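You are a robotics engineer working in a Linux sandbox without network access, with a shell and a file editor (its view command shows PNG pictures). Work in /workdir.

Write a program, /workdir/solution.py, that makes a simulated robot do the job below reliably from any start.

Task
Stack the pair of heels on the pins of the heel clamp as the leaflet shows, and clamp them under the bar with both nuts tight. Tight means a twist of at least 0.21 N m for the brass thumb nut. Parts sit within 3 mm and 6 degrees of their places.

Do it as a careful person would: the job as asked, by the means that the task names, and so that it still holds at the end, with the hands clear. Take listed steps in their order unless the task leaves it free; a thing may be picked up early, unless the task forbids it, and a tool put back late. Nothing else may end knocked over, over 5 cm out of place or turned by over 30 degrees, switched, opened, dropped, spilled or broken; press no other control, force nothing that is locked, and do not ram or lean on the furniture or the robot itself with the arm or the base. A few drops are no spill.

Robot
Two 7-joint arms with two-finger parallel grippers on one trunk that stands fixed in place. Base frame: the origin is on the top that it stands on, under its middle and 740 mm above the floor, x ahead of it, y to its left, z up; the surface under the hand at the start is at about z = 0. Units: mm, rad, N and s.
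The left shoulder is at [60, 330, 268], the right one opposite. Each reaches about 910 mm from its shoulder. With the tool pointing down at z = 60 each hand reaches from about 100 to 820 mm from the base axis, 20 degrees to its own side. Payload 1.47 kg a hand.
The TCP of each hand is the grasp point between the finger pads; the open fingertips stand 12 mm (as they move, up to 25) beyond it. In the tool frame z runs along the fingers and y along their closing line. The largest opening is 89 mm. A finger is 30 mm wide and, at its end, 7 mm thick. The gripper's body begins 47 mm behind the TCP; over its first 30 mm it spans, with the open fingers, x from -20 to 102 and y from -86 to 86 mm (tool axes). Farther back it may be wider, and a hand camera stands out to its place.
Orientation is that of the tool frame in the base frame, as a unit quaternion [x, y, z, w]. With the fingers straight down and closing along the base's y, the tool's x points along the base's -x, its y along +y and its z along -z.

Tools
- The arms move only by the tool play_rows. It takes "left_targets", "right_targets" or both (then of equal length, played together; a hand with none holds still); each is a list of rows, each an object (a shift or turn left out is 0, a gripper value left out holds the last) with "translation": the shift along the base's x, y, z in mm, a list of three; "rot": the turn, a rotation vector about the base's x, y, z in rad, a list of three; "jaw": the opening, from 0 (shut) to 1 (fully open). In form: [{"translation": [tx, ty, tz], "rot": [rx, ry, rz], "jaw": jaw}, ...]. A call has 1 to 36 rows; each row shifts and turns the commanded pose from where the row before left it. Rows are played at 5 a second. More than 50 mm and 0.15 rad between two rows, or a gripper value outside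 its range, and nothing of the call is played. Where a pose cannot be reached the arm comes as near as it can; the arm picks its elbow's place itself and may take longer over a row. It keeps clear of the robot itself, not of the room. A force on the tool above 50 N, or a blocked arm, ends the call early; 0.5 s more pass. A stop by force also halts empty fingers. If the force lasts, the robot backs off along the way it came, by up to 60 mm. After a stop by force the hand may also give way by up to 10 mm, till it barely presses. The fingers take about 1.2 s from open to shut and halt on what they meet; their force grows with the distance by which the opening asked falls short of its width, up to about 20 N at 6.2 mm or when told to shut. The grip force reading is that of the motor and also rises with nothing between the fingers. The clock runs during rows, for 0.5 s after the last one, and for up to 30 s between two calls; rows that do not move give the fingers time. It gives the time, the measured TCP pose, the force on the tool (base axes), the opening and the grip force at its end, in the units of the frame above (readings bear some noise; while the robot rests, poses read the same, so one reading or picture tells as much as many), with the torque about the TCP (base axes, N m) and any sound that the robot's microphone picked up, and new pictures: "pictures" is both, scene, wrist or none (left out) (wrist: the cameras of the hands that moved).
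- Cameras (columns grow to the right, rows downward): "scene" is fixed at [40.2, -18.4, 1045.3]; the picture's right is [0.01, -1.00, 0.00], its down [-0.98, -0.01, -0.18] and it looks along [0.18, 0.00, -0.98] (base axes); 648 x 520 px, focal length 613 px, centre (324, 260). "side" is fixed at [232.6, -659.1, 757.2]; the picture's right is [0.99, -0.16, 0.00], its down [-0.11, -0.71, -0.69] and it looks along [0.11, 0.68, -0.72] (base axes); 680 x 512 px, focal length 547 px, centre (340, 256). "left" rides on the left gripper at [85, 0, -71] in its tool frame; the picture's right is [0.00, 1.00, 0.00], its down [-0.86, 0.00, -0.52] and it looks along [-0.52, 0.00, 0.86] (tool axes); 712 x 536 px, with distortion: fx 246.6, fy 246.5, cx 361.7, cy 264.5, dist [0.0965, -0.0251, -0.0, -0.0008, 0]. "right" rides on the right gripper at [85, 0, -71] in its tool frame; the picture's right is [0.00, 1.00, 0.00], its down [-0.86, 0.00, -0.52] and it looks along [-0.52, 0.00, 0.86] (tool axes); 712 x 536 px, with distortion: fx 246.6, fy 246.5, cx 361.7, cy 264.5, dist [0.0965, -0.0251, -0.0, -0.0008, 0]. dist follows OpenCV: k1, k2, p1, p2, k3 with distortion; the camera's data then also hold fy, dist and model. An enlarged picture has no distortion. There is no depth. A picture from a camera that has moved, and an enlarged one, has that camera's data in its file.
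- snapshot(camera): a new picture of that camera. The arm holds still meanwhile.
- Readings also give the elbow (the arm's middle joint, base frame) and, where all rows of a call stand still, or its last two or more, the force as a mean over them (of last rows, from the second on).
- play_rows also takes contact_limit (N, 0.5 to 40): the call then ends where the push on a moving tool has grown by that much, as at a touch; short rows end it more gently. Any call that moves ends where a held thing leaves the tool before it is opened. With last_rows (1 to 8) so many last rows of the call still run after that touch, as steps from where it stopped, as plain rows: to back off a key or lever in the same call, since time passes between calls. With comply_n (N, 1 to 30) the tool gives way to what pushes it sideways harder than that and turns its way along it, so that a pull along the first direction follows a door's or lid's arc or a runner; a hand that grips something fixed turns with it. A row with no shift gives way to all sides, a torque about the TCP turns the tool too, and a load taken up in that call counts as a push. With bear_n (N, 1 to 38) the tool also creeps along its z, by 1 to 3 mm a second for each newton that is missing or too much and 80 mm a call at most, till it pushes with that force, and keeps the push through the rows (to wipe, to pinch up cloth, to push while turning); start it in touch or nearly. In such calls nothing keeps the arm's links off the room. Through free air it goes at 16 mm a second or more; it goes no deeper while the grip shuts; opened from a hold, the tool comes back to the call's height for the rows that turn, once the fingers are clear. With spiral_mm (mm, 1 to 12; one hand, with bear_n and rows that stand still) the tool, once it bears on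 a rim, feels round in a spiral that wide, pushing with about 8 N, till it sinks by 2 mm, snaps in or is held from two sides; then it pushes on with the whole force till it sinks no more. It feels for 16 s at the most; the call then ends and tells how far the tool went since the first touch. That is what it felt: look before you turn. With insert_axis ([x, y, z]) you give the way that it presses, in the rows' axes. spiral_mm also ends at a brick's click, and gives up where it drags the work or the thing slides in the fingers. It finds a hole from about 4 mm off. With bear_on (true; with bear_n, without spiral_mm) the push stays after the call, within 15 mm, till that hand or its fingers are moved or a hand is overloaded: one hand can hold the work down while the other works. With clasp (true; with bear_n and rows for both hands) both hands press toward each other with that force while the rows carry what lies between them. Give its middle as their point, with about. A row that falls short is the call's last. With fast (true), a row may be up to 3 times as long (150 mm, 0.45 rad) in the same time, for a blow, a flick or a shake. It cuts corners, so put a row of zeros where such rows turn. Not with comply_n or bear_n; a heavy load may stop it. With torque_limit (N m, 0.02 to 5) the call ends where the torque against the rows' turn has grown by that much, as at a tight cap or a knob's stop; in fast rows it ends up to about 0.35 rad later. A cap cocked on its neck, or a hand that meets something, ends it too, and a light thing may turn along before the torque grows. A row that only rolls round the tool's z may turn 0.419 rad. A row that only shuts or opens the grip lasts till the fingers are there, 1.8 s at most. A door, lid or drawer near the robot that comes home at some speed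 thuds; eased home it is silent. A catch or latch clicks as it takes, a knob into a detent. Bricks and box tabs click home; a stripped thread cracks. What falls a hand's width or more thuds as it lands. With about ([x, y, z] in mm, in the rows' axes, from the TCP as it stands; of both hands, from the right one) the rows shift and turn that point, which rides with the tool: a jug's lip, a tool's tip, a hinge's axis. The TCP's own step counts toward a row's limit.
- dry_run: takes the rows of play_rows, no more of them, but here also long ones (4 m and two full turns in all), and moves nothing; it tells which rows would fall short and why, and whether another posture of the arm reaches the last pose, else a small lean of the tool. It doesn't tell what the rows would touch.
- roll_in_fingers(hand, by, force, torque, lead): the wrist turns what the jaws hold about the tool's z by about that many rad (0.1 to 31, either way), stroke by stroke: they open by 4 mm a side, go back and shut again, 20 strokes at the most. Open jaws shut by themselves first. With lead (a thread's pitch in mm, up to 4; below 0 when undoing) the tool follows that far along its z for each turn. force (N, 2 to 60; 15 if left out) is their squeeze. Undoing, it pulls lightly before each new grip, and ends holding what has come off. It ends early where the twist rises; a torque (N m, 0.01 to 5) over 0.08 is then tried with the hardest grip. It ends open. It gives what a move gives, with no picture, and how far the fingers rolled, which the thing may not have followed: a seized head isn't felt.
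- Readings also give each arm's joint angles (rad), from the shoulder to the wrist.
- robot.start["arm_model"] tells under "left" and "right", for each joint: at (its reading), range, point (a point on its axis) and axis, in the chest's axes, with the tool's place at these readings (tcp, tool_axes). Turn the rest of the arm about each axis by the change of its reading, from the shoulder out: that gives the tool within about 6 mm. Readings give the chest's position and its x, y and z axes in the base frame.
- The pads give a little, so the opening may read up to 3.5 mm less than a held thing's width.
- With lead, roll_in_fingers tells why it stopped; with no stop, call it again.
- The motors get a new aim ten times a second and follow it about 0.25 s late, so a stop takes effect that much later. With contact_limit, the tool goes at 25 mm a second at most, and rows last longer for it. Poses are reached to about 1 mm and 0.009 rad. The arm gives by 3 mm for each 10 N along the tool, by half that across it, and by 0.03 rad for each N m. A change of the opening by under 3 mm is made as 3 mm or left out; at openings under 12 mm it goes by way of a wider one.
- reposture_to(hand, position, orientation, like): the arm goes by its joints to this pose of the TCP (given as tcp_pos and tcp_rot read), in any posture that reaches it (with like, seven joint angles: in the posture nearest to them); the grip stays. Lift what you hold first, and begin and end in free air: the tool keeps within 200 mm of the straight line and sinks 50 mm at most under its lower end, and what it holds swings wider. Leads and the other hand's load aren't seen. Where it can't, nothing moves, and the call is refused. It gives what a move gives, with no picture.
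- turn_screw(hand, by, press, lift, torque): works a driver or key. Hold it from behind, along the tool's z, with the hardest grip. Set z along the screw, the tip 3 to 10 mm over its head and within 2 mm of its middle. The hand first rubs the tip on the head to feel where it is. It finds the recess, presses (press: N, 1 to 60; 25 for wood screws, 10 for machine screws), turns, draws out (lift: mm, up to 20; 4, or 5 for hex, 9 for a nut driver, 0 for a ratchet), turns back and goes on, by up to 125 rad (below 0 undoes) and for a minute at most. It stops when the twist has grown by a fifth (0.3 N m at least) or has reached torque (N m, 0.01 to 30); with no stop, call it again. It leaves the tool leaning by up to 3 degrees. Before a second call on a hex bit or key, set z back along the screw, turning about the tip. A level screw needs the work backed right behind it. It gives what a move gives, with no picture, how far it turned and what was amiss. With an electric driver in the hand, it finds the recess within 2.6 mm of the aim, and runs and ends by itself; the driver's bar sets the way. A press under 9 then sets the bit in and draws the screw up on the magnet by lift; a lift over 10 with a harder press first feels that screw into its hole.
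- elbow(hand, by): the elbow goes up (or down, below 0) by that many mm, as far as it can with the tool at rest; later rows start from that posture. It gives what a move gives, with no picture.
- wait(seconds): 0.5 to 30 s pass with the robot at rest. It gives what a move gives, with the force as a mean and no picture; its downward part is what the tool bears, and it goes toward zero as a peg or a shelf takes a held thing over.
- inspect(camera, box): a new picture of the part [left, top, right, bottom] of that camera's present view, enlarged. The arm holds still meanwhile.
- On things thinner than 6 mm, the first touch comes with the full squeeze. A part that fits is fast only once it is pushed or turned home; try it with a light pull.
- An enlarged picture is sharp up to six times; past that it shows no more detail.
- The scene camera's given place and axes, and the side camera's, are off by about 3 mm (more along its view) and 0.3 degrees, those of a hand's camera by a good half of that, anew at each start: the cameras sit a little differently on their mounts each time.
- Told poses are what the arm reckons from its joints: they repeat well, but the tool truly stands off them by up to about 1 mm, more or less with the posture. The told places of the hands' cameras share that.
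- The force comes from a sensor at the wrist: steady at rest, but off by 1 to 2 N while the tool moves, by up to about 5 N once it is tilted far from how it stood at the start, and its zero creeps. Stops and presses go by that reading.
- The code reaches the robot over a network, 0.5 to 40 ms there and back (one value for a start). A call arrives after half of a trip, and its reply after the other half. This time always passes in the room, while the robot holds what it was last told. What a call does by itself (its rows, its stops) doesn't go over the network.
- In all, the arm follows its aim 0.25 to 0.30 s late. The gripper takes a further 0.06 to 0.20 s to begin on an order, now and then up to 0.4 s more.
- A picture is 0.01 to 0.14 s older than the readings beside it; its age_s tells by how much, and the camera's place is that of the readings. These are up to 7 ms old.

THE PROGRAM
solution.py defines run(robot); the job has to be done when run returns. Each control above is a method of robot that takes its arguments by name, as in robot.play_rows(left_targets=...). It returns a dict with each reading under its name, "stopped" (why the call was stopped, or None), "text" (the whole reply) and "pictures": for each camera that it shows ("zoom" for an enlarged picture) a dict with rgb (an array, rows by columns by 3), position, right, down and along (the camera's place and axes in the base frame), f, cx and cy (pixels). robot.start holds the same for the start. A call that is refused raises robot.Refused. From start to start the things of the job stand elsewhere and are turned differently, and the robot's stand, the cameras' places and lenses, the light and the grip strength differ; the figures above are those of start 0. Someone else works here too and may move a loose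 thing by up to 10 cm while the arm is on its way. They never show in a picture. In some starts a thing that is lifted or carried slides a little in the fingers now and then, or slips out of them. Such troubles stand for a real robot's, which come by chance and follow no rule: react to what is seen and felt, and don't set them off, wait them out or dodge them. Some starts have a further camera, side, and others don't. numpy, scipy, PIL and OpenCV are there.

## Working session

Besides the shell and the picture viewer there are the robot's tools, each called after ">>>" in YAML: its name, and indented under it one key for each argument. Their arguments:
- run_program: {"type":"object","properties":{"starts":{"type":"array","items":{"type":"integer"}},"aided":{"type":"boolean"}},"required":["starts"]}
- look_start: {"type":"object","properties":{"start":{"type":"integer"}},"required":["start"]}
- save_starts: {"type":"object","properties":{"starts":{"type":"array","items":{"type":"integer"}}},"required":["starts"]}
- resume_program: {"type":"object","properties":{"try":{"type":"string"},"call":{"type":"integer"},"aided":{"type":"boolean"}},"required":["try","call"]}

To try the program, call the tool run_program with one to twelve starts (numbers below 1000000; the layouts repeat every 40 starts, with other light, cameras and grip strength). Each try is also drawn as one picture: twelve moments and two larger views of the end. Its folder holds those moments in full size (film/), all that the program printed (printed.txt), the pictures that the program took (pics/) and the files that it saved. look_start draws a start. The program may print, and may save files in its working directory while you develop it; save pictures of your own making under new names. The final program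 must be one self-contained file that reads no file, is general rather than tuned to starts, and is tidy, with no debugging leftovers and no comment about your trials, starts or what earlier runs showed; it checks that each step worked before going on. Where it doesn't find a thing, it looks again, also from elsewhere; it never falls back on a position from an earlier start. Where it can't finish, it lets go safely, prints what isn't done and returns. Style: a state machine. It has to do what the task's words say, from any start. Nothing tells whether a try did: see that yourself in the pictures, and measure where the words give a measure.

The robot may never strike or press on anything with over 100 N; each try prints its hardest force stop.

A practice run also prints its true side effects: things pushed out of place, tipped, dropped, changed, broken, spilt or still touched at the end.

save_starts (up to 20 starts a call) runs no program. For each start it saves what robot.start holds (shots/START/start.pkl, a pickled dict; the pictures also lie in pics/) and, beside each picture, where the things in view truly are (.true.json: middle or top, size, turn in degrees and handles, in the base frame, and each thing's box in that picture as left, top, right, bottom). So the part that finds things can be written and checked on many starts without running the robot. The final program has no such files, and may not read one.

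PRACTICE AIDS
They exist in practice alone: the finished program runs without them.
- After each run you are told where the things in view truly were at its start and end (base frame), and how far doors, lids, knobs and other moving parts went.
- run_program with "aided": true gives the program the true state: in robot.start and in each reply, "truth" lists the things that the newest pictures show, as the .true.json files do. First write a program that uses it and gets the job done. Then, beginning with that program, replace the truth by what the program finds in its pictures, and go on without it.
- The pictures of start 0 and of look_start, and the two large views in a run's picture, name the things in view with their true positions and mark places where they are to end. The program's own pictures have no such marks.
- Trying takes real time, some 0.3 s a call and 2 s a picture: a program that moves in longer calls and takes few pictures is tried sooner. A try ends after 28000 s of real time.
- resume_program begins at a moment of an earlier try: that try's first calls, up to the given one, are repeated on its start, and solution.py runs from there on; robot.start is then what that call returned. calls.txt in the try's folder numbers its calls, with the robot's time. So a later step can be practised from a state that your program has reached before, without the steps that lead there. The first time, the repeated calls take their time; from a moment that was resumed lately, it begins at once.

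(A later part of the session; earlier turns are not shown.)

```bash
cd /workdir && ls -la . src dev runs && cat build.sh && wc -l src/*.py
```

```text
.:
total 104
drwxr-xr-x  9 agent agent  4096 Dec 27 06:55 .
drwxr-xr-x 22 root  root   4096 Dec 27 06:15 ..
-rwxr-xr-x  1 agent agent   202 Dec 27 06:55 build.sh
drwxr-xr-x  2 agent agent  4096 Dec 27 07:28 dev
drwxr-xr-x  2 agent agent  4096 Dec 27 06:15 pics
drwxr-xr-x 15 agent agent  4096 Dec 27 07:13 runs
drwxr-xr-x 42 agent agent  4096 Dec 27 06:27 shots
-rw-r--r--  1 agent agent 60149 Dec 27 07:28 solution.py
drwxr-xr-x  2 agent agent  4096 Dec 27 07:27 src
drwxr-xr-x  3 agent agent  4096 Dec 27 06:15 start0
drwxr-xr-x  2 agent agent  4096 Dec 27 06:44 view

dev:
total 200
drwxr-xr-x 2 agent agent  4096 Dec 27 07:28 .
drwxr-xr-x 9 agent agent  4096 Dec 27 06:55 ..
-rw-r--r-- 1 agent agent  4668 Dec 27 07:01 bund.py
-rw-r--r-- 1 agent agent  1751 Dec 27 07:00 col.py
-rw-r--r-- 1 agent agent 58390 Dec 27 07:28 core.py
-rw-r--r-- 1 agent agent  4304 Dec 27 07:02 dims.py
-rw-r--r-- 1 agent agent   741 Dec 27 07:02 fing.py
-rw-r--r-- 1 agent agent  1842 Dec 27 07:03 fing2.py
-rw-r--r-- 1 agent agent  2038 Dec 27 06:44 hull.py
-rw-r--r-- 1 agent agent   820 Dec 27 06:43 kin0.py
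-rw-r--r-- 1 agent agent  3947 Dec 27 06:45 kin1.py
-rw-r--r-- 1 agent agent  2641 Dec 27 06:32 lib0.py
-rw-r--r-- 1 agent agent   408 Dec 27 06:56 mont.py
-rw-r--r-- 1 agent agent   684 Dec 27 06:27 montage.py
-rw-r--r-- 1 agent agent  1010 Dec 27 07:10 p1.py
-rw-r--r-- 1 agent agent  1366 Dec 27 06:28 plan.py
-rw-r--r-- 1 agent agent   749 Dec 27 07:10 rec.py
-rw-r--r-- 1 agent agent  2092 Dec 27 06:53 shape1.py
-rw-r--r-- 1 agent agent   300 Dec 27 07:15 sv.py
-rw-r--r-- 1 agent agent   827 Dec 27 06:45 t1.py
-rw-r--r-- 1 agent agent   882 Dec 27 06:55 t2.py
-rw-r--r-- 1 agent agent   320 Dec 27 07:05 t3.py
-rw-r--r-- 1 agent agent   957 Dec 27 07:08 t4.py
-rw-r--r-- 1 agent agent  1177 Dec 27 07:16 t5.py
-rw-r--r-- 1 agent agent   303 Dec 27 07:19 t6.py
-rw-r--r-- 1 agent agent   462 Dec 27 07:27 t7.py
-rw-r--r-- 1 agent agent  1474 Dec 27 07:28 t8.py
-rw-r--r-- 1 agent agent   905 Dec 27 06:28 truth.py
-rw-r--r-- 1 agent agent   486 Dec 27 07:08 tw.py
-rw-r--r-- 1 agent agent   802 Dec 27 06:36 v1.py
-rw-r--r-- 1 agent agent   565 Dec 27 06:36 v2.py
-rw-r--r-- 1 agent agent  1151 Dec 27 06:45 v3.py
-rw-r--r-- 1 agent agent  1075 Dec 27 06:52 v4.py
-rw-r--r-- 1 agent agent  1135 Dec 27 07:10 vis.py

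runs:
total 60
drwxr-xr-x 15 agent agent 4096 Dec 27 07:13 .
drwxr-xr-x  9 agent agent 4096 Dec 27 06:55 ..
drwxr-xr-x  4 agent agent 4096 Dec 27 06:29 003_start0
drwxr-xr-x  4 agent agent 4096 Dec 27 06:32 004_start0
drwxr-xr-x  4 agent agent 4096 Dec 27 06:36 005_start0
drwxr-xr-x  4 agent agent 4096 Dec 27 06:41 006_start2
drwxr-xr-x  4 agent agent 4096 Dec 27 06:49 007_start20
drwxr-xr-x  4 agent agent 4096 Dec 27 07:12 008_start14
drwxr-xr-x  4 agent agent 4096 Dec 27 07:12 008_start22
drwxr-xr-x  4 agent agent 4096 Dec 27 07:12 008_start29
drwxr-xr-x  4 agent agent 4096 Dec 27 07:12 008_start31
drwxr-xr-x  4 agent agent 4096 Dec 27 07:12 008_start38
drwxr-xr-x  4 agent agent 4096 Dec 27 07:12 008_start9
drwxr-xr-x  4 agent agent 4096 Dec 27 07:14 009_start22
drwxr-xr-x  4 agent agent 4096 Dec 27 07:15 009_start9

src:
total 76
drwxr-xr-x 2 agent agent  4096 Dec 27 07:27 .
drwxr-xr-x 9 agent agent  4096 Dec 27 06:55 ..
-rw-r--r-- 1 agent agent  2269 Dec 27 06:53 a_base.py
-rw-r--r-- 1 agent agent  3810 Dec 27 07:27 b_solid.py
-rw-r--r-- 1 agent agent 15365 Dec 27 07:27 c_arm.py
-rw-r--r-- 1 agent agent 12563 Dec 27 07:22 d_vision.py
-rw-r--r-- 1 agent agent  7297 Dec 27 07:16 e_things.py
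-rw-r--r-- 1 agent agent  6939 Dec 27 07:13 f_arms.py
-rw-r--r-- 1 agent agent  2448 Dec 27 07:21 g_find.py
-rw-r--r-- 1 agent agent  7699 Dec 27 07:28 h_grips.py
#!/bin/bash
# usage: build.sh [extra dev file]
cd /workdir; cat src/[a-y]_*.py > dev/core.py
if [ -n "$1" ]; then cat dev/core.py "$@" > solution.py; else cat dev/core.py src/z_run.py > solution.py; fi
   86 src/a_base.py
   82 src/b_solid.py
  296 src/c_arm.py
  232 src/d_vision.py
  156 src/e_things.py
  149 src/f_arms.py
   55 src/g_find.py
  162 src/h_grips.py
 1218 total
```

```bash
cd /workdir && cat src/a_base.py src/b_solid.py src/c_arm.py
```

```text
"""Stack a pair of heels on the pins of a heel clamp and clamp them under the bar.

Every thing is found in pictures by fitting a model of its edges.  Every posture is
chosen by inverse kinematics against a capsule model of the robot and the room.  The job
itself is a state machine (class Job) in which each state checks its own outcome.

Poses are 4 x 4 matrices in the base frame; units are mm, rad, N and s.
"""
import itertools
from dataclasses import dataclass, field

import cv2
import numpy as np
from scipy.spatial.transform import Rotation

UP = np.array([0.0, 0.0, 1.0])
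HANDS = ("left", "right")
OTHER = {"left": "right", "right": "left"}


# --------------------------------------------------------------------------- geometry

def rotation(vector):
    return Rotation.from_rotvec(vector).as_matrix()


def rotation_vector(matrix):
    return Rotation.from_matrix(matrix[:3, :3]).as_rotvec()


def pose(position=(0, 0, 0), matrix=np.eye(3)):
    result = np.eye(4)
    result[:3, :3] = matrix
    result[:3, 3] = position
    return result


def flat_pose(x, y, z, yaw=0.0):
    return pose((x, y, z), rotation(UP * yaw))


def inverse(frame):
    return pose(-frame[:3, :3].T @ frame[:3, 3], frame[:3, :3].T)


def apply(frame, points):
    return np.asarray(points, float) @ frame[:3, :3].T + frame[:3, 3]


def shifted(frame, shift):
    return pose(frame[:3, 3] + shift, frame[:3, :3])


def turned(frame, vector, about):
    """The frame turned by a rotation vector about a point."""
    matrix = rotation(vector)
    return pose(about + matrix @ (frame[:3, 3] - about), matrix @ frame[:3, :3])


def yaw_of(frame):
    return np.arctan2(frame[1, 0] - frame[0, 1], frame[0, 0] + frame[1, 1])


def tilt_of(frame):
    return np.arccos(np.clip(frame[2, 2], -1, 1))


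def wrap(angle, period=2 * np.pi):
    return (angle + period / 2) % period - period / 2


def norm(vectors):
    return np.linalg.norm(vectors, axis=-1)


def unit(vectors):
    return vectors / (norm(vectors)[..., None] + 1e-12)


def apart(one, two):
    """Distance and angle between two poses."""
    return norm(one[:3, 3] - two[:3, 3]), norm(rotation_vector(inverse(one) @ two))


def box_points(low, high):
    return np.array(list(itertools.product(*zip(low, high))), float)


class Solid:
    """A convex prism: an anticlockwise outline between two heights, set in a frame."""

    def __init__(self, outline, bottom, top, frame=np.eye(4)):
        outline = np.asarray(outline, float)
        self.outline, self.bottom, self.top, self.frame = outline, bottom, top, frame
        along = unit(np.roll(outline, -1, 0) - outline)
        sides = np.column_stack([along[:, 1], -along[:, 0], np.zeros(len(outline))])
        offsets = np.r_[(sides[:, :2] * outline).sum(1), top, -bottom]
        self.normals = np.vstack([sides, UP, -UP]) @ frame[:3, :3].T
        self.offsets = offsets + self.normals @ frame[:3, 3]
        self.corners = apply(frame, [(x, y, z) for z in (bottom, top) for x, y in outline])

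    def placed(self, frame):
        return Solid(self.outline, self.bottom, self.top, frame @ self.frame)

    def gap(self, points, widening=0.0):
        """How far points lie outside (a lower bound; below 0 inside), with the outline widened."""
        heights = points @ self.normals.T - self.offsets
        return np.maximum(heights[..., :-2].max(-1) - widening, heights[..., -2:].max(-1))

    def crossed(self, starts, ends, margin=0.0):
        """Which of the segments pass through the solid, grown by a margin."""
        room = self.offsets + margin - starts @ self.normals.T
        rate = (ends - starts) @ self.normals.T
        where = room / np.where(np.abs(rate) < 1e-9, 1e-9, rate)
        enter = np.where(rate <= -1e-9, where, 0.0).max(-1)
        leave = np.where(rate > -1e-9, where, 1.0).min(-1)
        return enter < leave


def circle(radius, centre=(0, 0), count=24):
    angles = np.arange(count) * 2 * np.pi / count
    return np.column_stack([np.cos(angles), np.sin(angles)]) * radius + centre


def rectangle(x_low, x_high, y_low, y_high):
    return np.array([(x_low, y_low), (x_high, y_low), (x_high, y_high), (x_low, y_high)], float)


def segment_distance(a, b, c, d):
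    """Distance between the segments a-b and c-d."""
    u, v, w = b - a, d - c, a - c
    uu, vv, uv, uw, vw = (np.einsum("...k,...k", x, y)
                          for x, y in ((u, u), (v, v), (u, v), (u, w), (v, w)))
    s = np.clip((uv * vw - vv * uw) / (uu * vv - uv * uv + 1e-6), 0, 1)
    t = np.clip((uv * s + vw) / (vv + 1e-6), 0, 1)
    s = np.clip((uv * t - uw) / (uu + 1e-6), 0, 1)
    return norm(w + s[..., None] * u - t[..., None] * v)


# --------------------------------------------------------------------------- the gripper

FULL_OPENING = 89.0


def tip_depth(opening):
    """How far the fingertips stand beyond the TCP; the fingers swing on 55 mm links."""
    return np.sqrt(55.0 ** 2 - (opening / 2 - 9.0) ** 2) - 30.0


def finger_solids(opening):
    """Both fingers with their links and the gripper's body, in the tool frame."""
    half, tip = opening / 2, tip_depth(opening)
    solids = [Solid(rectangle(-28, 28, -55, 55), -120, -46)]
    for side in (1, -1):
        for half_x, inner, outer, bottom, top in ((15, 0, 7, tip - 42, tip), (10, 0, 15, tip - 50, tip - 10),
                                                  (14, 2, 24, -50, tip - 34), (10, 14, 46, -60, tip - 46)):
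            low, high = sorted((side * (half + inner), side * (half + outer)))
            solids.append(Solid(rectangle(-half_x, half_x, low, high), bottom, top))
    return solids


def finger_points(opening):
    """Points on the skin of the fingers, in the tool frame."""
    half, tip = opening / 2, tip_depth(opening)
    rings = ((13, 0, 0), (13, 7, 0), (15, 0, 2), (15, 7, 2), (15, 7, 8), (15, 0, 10), (10, 15, 10), (15, 7, 22),
             (10, 15, 24), (13, 24, 36), (10, 44, 62))
    return np.array([(x, side * (half + out), tip - up) for side in (1, -1) for half_x, out, up in rings
                     for x in np.linspace(-half_x, half_x, 5)])


# --------------------------------------------------------------------------- the arms

# The left arm is the mirror image of the right one, so one chain serves both.
MIRROR = {"left": np.array([1.0, -1.0, 1.0]), "right": np.ones(3)}
SHOULDER = np.array([60.0, -330.0, 268.0])
LINKS = np.array([(0, 0, 0), (0, 0, 0), (0, 0, 0), (52.5, 0, 293), (-77.5, 0, 342.5), (0, 0, 0), (-76, 0, 97)])
FLANGE_TO_TCP = 150.0
FLANGE_TO_TOOL = np.diag([-1.0, -1.0, 1.0])
JOINT_LOW = np.array([-3.054, -2.024, -3.054, -0.052, -3.054, -1.658, -3.054]) + 0.06
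JOINT_HIGH = np.array([3.054, 2.059, 3.054, 3.159, 3.054, 3.106, 3.054]) - 0.06

# Capsules: link (7 is the tool), one end, the other end, radius.
ARM_CAPSULES = (
    (0, (0, 0, -268), (0, 0, -190), 61), (0, (0, 0, -190), (0, 0, -40), 49),
    (0, (-80, -20, -235), (-80, 20, -235), 22), (1, (0, -15, 0), (0, 60, 0), 50),
    (2, (0, 78, 0), (0, 78, 110), 48), (2, (0, 0, 110), (0, 78, 110), 49), (2, (0, 0, 110), (0, 0, 215), 46),
    (3, (0, 0, 215), (52, 0, 293), 47), (3, (52, -10, 293), (52, 28, 293), 48),
    (4, (0, -66, 0), (-77, -66, 85), 46), (4, (-77, -66, 85), (-77, 0, 85), 46), (4, (-77, 0, 85), (-77, 0, 180), 45),
    (5, (0, 0, -165), (0, -62, -85), 38), (5, (0, -62, -85), (0, -62, 0), 38),
    (6, (0, -20, 0), (0, 25, 0), 40), (6, (0, 0, 0), (-76, 0, 0), 40), (6, (-76, 0, -25), (-76, 0, 97), 42),
    (7, (0, -20, -140), (0, -20, -80), 37), (7, (0, 20, -140), (0, 20, -80), 37),
    (7, (-46, 0, -105), (-46, 0, -92), 25), (7, (88, -8, -78), (88, 8, -78), 21),
    (7, (35, 0, -120), (85, 0, -85), 8), (7, (0, -75, -52), (0, 75, -52), 13), (7, (0, -42, 2), (0, 42, 2), 16),
)
TRUNK_CAPSULES = (((0, 0, 0), (0, 0, 80), 54), ((-90, 0, 115), (62, 0, 115), 42),
                  ((0, 0, 130), (-220, 0, 950), 30), ((-230, -60, 1000), (-230, 60, 1000), 110))
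CAPSULE_LINK, CAPSULE_A, CAPSULE_B, CAPSULE_R = (np.array(column) for column in zip(*ARM_CAPSULES))
TRUNK_A, TRUNK_B, TRUNK_R = (np.array(column, float) for column in zip(*TRUNK_CAPSULES))
SELF_PAIRS = np.nonzero(CAPSULE_LINK[None] - CAPSULE_LINK[:, None] >= np.where(CAPSULE_LINK < 4, 4, 3))
LEAST_GAP = 8.0


def joint_turn(angles, joint):
    """Rotation matrices of a joint: the even ones turn about z, the odd ones about y."""
    i, j = (2, 0) if joint % 2 else (0, 1)
    matrices = np.tile(np.eye(3), np.shape(angles) + (1, 1))
    matrices[..., i, i] = matrices[..., j, j] = np.cos(angles)
    matrices[..., j, i] = np.sin(angles)
    matrices[..., i, j] = -np.sin(angles)
    return matrices


def link_frames(joints):
    """Origins and axes of the right arm's base, its links 1 to 6 and its tool."""
    joints = np.asarray(joints, float)
    origins = [np.broadcast_to(SHOULDER, joints.shape[:-1] + (3,))]
    axes = [np.broadcast_to(np.eye(3), joints.shape[:-1] + (3, 3))]
    for joint, link in enumerate(LINKS):
        origins.append(origins[-1] + axes[-1] @ link)
        axes.append(axes[-1] @ joint_turn(joints[..., joint], joint))
    origins[7] = origins[7] + FLANGE_TO_TCP * axes[7][..., 2]
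    axes[7] = axes[7] @ FLANGE_TO_TOOL
    return np.stack(origins, -2), np.stack(axes, -3)


def mirrored(hand, frame):
    signs = np.r_[MIRROR[hand], 1.0]
    return frame * np.outer(signs, signs)


def tool_pose(hand, joints):
    origins, axes = link_frames(joints)
    return mirrored(hand, pose(origins[7], axes[7]))


def arm_capsules(hand, joints):
    origins, axes = link_frames(joints)
    origins, axes = origins[..., CAPSULE_LINK, :], axes[..., CAPSULE_LINK, :, :]
    return [(origins + (axes @ ends[..., None])[..., 0]) * MIRROR[hand] for ends in (CAPSULE_A, CAPSULE_B)]


def postures(hand, tool):
    """The elbow-up postures that reach a tool pose, sampled over the last joint's angle."""
    tool = mirrored(hand, tool)
    q7, bend, flip = (grid.ravel() for grid in np.meshgrid(np.arange(-2.99, 2.99, 0.006), (1, -1), (1, -1)))
    wrist_axes = tool[:3, :3] @ FLANGE_TO_TOOL @ joint_turn(-q7, 6)
    reach = tool[:3, 3] - FLANGE_TO_TCP * tool[:3, 2] - wrist_axes @ LINKS[6] - SHOULDER
    line, upper, fore = unit(reach), norm(LINKS[3]), norm(LINKS[4])
    with np.errstate(invalid="ignore", divide="ignore"):
        q4 = (np.arccos((norm(reach) ** 2 - upper ** 2 - fore ** 2) / (2 * upper * fore))
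              + np.arctan2(LINKS[3, 0], LINKS[3, 2]) - np.arctan2(LINKS[4, 0], LINKS[4, 2]))
        in_plane = LINKS[3] + joint_turn(q4, 3) @ LINKS[4]
        slope = np.arctan2(in_plane[:, 0], in_plane[:, 2])
        # The arm's plane swivels about the line to the wrist till the forearm is square to joint 6.
        share = (line * wrist_axes[:, :, 1]).sum(1)
        across = wrist_axes[:, :, 1] - share[:, None] * line
        cosine = -share / norm(across) / np.tan(q4 - slope)
        sine = bend * np.sqrt(1 - cosine ** 2)
        square = cosine[:, None] * unit(across) + sine[:, None] * np.cross(line, unit(across))
        y3 = np.cross(line, square)
        z3 = np.cos(slope)[:, None] * line - np.sin(slope)[:, None] * square
        upper_axes = np.stack([np.cross(y3, z3), y3, z3], -1)
        rest = np.swapaxes(upper_axes @ joint_turn(q4, 3), 1, 2) @ wrist_axes
        joints = np.column_stack([
            np.arctan2(flip * z3[:, 1], flip * z3[:, 0]), flip * np.arccos(np.clip(z3[:, 2], -1, 1)),
            np.arctan2(flip * y3[:, 2], -flip * upper_axes[:, 2, 0]), q4,
            np.arctan2(-rest[:, 0, 1], rest[:, 1, 1]), np.arctan2(-rest[:, 2, 0], rest[:, 2, 2]), q7])
        elbow_up = ((upper_axes @ LINKS[3])[:, 2] > 70) & (np.abs(y3[:, 2]) < 0.62)
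        return joints[elbow_up & in_range(joints)]


def in_range(joints):
    return ((joints > JOINT_LOW) & (joints < JOINT_HIGH)).all(-1)


def awkwardness(joints):
    """A cost that favours an upright arm plane and joints far from their ends."""
    swivel = link_frames(joints)[1][..., 3, 2, 1]
    room = np.minimum(joints - JOINT_LOW, JOINT_HIGH - joints)
    return (4 * swivel ** 2 + 0.25 * joints[..., 2] ** 2 + 0.1 * np.abs(joints[..., 4])
            + 6 * (np.maximum(0.35 - room, 0) ** 2).sum(-1) + 3 * np.maximum(0.8 - joints[..., 3], 0))


def follow(hand, joints, tool):
    """The postures that reach a nearby tool pose by the least change from the given ones."""
    tool = mirrored(hand, tool)
    joints = np.array(joints, float)
    for _ in range(4):
        origins, axes = link_frames(joints)
        spins = np.stack([axes[:, joint + 1, :, 1 if joint % 2 else 2] for joint in range(7)], 1)
        jacobian = np.concatenate([np.cross(spins, origins[:, 7:] - origins[:, 1:]) / 300, spins], 2)
        turn = Rotation.from_matrix(tool[:3, :3] @ np.swapaxes(axes[:, 7], 1, 2)).as_rotvec()
        error = np.column_stack([(tool[:3, 3] - origins[:, 7]) / 300, turn])
        square = np.swapaxes(jacobian, 1, 2) @ jacobian + 1e-4 * np.eye(6)
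        joints += (jacobian @ np.linalg.solve(square, error[..., None]))[..., 0]
    return joints, norm(error) < 0.003


def between(start, end, step=25.0, turn_step=0.2, about=np.zeros(3)):
    """Poses from start (left out) to end, along which a point of the tool runs straight."""
    shift = apply(end, about) - apply(start, about)
    turn = rotation_vector(end @ inverse(start))
    count = int(max(1, np.ceil(norm(shift) / step), np.ceil(norm(turn) / turn_step)))
    return [shifted(turned(start, turn * k / count, apply(start, about)), shift * k / count)
            for k in range(1, count + 1)]


@dataclass
class Room:
    """What the arms have to keep clear of."""
    low: np.ndarray = field(default_factory=lambda: np.array([-330.0, -900.0, 28.0]))
    high: np.ndarray = field(default_factory=lambda: np.array([565.0, 540.0, 900.0]))
    solids: list = field(default_factory=list)
    travel_height: float = 80.0

    def take_in(self, points, margin):
        """Widen the room to the left, to places that are known to be free."""
        self.high[1] = max(self.high[1], points[:, 1].max() + margin)


@dataclass
class Run:
    """A way of running through some poses: its cost and its first and last postures."""
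    cost: float
    first: np.ndarray
    last: np.ndarray


def crowding(gaps):
    return np.maximum(30 - gaps, 0) / 15 + 99 * (gaps < LEAST_GAP)


class Planner:
    """Postures and routes for one arm, with the other arm at rest."""

    def __init__(self, hand, room, other_joints, load=None):
        """load: points of what the hand holds, in the tool frame."""
        self.hand, self.room = hand, room
        ends = arm_capsules(OTHER[hand], other_joints)
        self.fixed = (np.vstack([ends[0], TRUNK_A]), np.vstack([ends[1], TRUNK_B]),
                      np.r_[CAPSULE_R + np.where(CAPSULE_LINK < 2, 0, 20), TRUNK_R + 5])
        self.tips = box_points((-15, -52, 0), (15, 52, 25))
        self.load = load

    def clearance(self, joints, travelling=False):
        """The least gap to the robot itself and to the room, for each posture."""
        a, b = arm_capsules(self.hand, joints)
        i, j = SELF_PAIRS
        gaps = [(segment_distance(a[:, i], b[:, i], a[:, j], b[:, j]) - CAPSULE_R[i] - CAPSULE_R[j]).min(1)]
        moving = CAPSULE_LINK > 1
        a_moving, b_moving, radii = a[:, moving], b[:, moving], CAPSULE_R[moving]
        to_fixed = segment_distance(a_moving[:, :, None], b_moving[:, :, None], *self.fixed[:2])
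        gaps.append((to_fixed - radii[:, None] - self.fixed[2]).min((1, 2)))
        body = slice(None, None if travelling else -1)
        points = np.concatenate([a_moving[:, body], b_moving[:, body], (a_moving + b_moving)[:, body] / 2], 1)
        radii = np.tile(radii[body], 3)
        inside = np.minimum(points - self.room.low, self.room.high - points).min(2)
        gaps.append((inside - radii).min(1) + 8)
        gaps += [(solid.gap(points) - radii).min(1) for solid in self.room.solids]
        origins, axes = link_frames(joints)
        carried = self.tips if self.load is None else np.vstack([self.tips, self.load])
        carried = ((carried * MIRROR[self.hand]) @ np.swapaxes(axes[:, 7], 1, 2) + origins[:, 7:]) * MIRROR[self.hand]
        if travelling:
            gaps.append(carried[..., 2].min(1) - self.room.travel_height + 8)
            gaps += [solid.gap(carried).min(1) for solid in self.room.solids]
        if self.load is not None:
            own, load = CAPSULE_LINK < 4, carried[:, len(self.tips):, None]
            gaps.append((segment_distance(load, load, a[:, None, own], b[:, None, own]) - CAPSULE_R[own]).min((1, 2)))
            gaps.append((segment_distance(load, load, *self.fixed[:2]) - self.fixed[2]).min((1, 2)))
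        return np.min(gaps, 0)

    def runs(self, poses, near=None):
        """The best ways of running through poses, each a small step from the one before.

        Gives their costs, their postures at each pose, and their least gaps up to each pose."""
        joints = postures(self.hand, poses[0])
        costs = awkwardness(joints)
        if near is not None:
            costs = costs + 0.15 * np.abs(joints - near).max(1) + 0.02 * np.abs(joints - near).sum(1)
        order = np.argsort(costs)
        kept = order[np.sort(np.unique(np.round(joints[order] / 0.3), axis=0, return_index=True)[1])][:60]
        if not len(kept):
            return costs, np.zeros((0, len(poses), 7)), np.zeros((0, len(poses)))
        gaps = self.clearance(joints[kept])
        best = np.argsort(costs[kept] + crowding(gaps))[:10]
        ways, gaps = [joints[kept][best]], [gaps[best]]
        for step in poses[1:]:
            joints, reached = follow(self.hand, ways[-1], step) if gaps[-1].max() >= LEAST_GAP else (ways[-1], False)
            ways.append(joints)
            fine = reached & in_range(joints)
            gaps.append(np.where(fine, np.minimum(gaps[-1], self.clearance(joints) if fine.any() else 0), 0))
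        return costs[kept][best], np.stack(ways, 1), np.stack(gaps, 1)

    def run(self, poses, near=None):
        """The best way through poses in straight lines, or None where there is none."""
        steps = poses[:1] + [step for one, two in zip(poses, poses[1:]) for step in between(one, two, 35, 0.25)]
        costs, ways, gaps = self.runs(steps, near)
        if not (gaps[:, -1] >= LEAST_GAP).any():
            return None
        costs = costs + crowding(gaps[:, -1])
        return Run(costs.min(), ways[costs.argmin(), 0], ways[costs.argmin(), -1])

    def is_free(self, start, end, least):
        """Whether the straight way in joint space is clear; least(posture) gives the gap needed."""
        joints = np.linspace(start, end, int(np.abs(end - start).max() / 0.05) + 2)
        return bool((self.clearance(joints, travelling=True) >= least(joints)).all())

    def route(self, start, goal):
        """Postures through which the arm gets from start to goal, or None."""
        ends = np.array([start, goal])
        end_gaps = self.clearance(ends, travelling=True)
        if end_gaps[1] < 0:
            return None

        def least(joints):
            away = np.abs(joints[:, None] - ends).max(2)
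            return np.minimum((np.minimum(end_gaps, 9) - 2 + 25 * np.maximum(away - 0.25, 0)).min(1), 18)

        if self.is_free(start, goal, least):
            return [goal]
        random = np.random.default_rng(0)
        trees = [[(start, None)], [(goal, None)]]
        for attempt in range(500):
            spread = np.array([0.5, 0.3, 0.3, 0.4, 0.5, 0.4, 1.0]) * (0.3 + attempt / 200)
            via = start + (goal - start) * random.uniform(0, 1, 7) ** random.choice([0.3, 1, 3])
            via = np.clip(via + spread * random.normal(size=7), JOINT_LOW, JOINT_HIGH)
            if self.clearance(via[None], travelling=True)[0] < 22:
                continue
            nearest = [min(tree, key=lambda node: norm(node[0] - via)) for tree in trees]
            joined = [self.is_free(node[0], via, least) for node in nearest]
            if all(joined):
                way = ancestors(nearest[0])[::-1] + [via] + ancestors(nearest[1])
                return self.tightened(way, least)[1:]
            for tree, node, free in zip(trees, nearest, joined):
                if free:
                    tree.append((via, node))
        return None

    def tightened(self, way, least):
        """A route with needless postures dropped and the others drawn toward their neighbours."""
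        k = 1
        while k < len(way) - 1:
            if self.is_free(way[k - 1], way[k + 1], least):
                del way[k]
                continue
            for joint, share in itertools.product(range(7), (1.0, 0.5)):
                via = way[k].copy()
                via[joint] += share * ((way[k - 1][joint] + way[k + 1][joint]) / 2 - via[joint])
                if self.is_free(way[k - 1], via, least) and self.is_free(via, way[k + 1], least):
                    way[k] = via
            k += 1
        return way

    def legs(self, start, end):
        """A straight way in joint space, cut so that the tool runs fairly straight on each leg."""
        path = link_frames(np.linspace(start, end, 15))[0][:, 7]
        bulge = segment_distance(path, path, path[0], path[-1]).max()
        if bulge < 110 and path[:, 2].min() > min(path[0, 2], path[-1, 2]) - 25:
            return [end]
        return self.legs(start, (start + end) / 2) + self.legs((start + end) / 2, end)


def ancestors(node):
    return [] if node is None else [node[0]] + ancestors(node[1])
```

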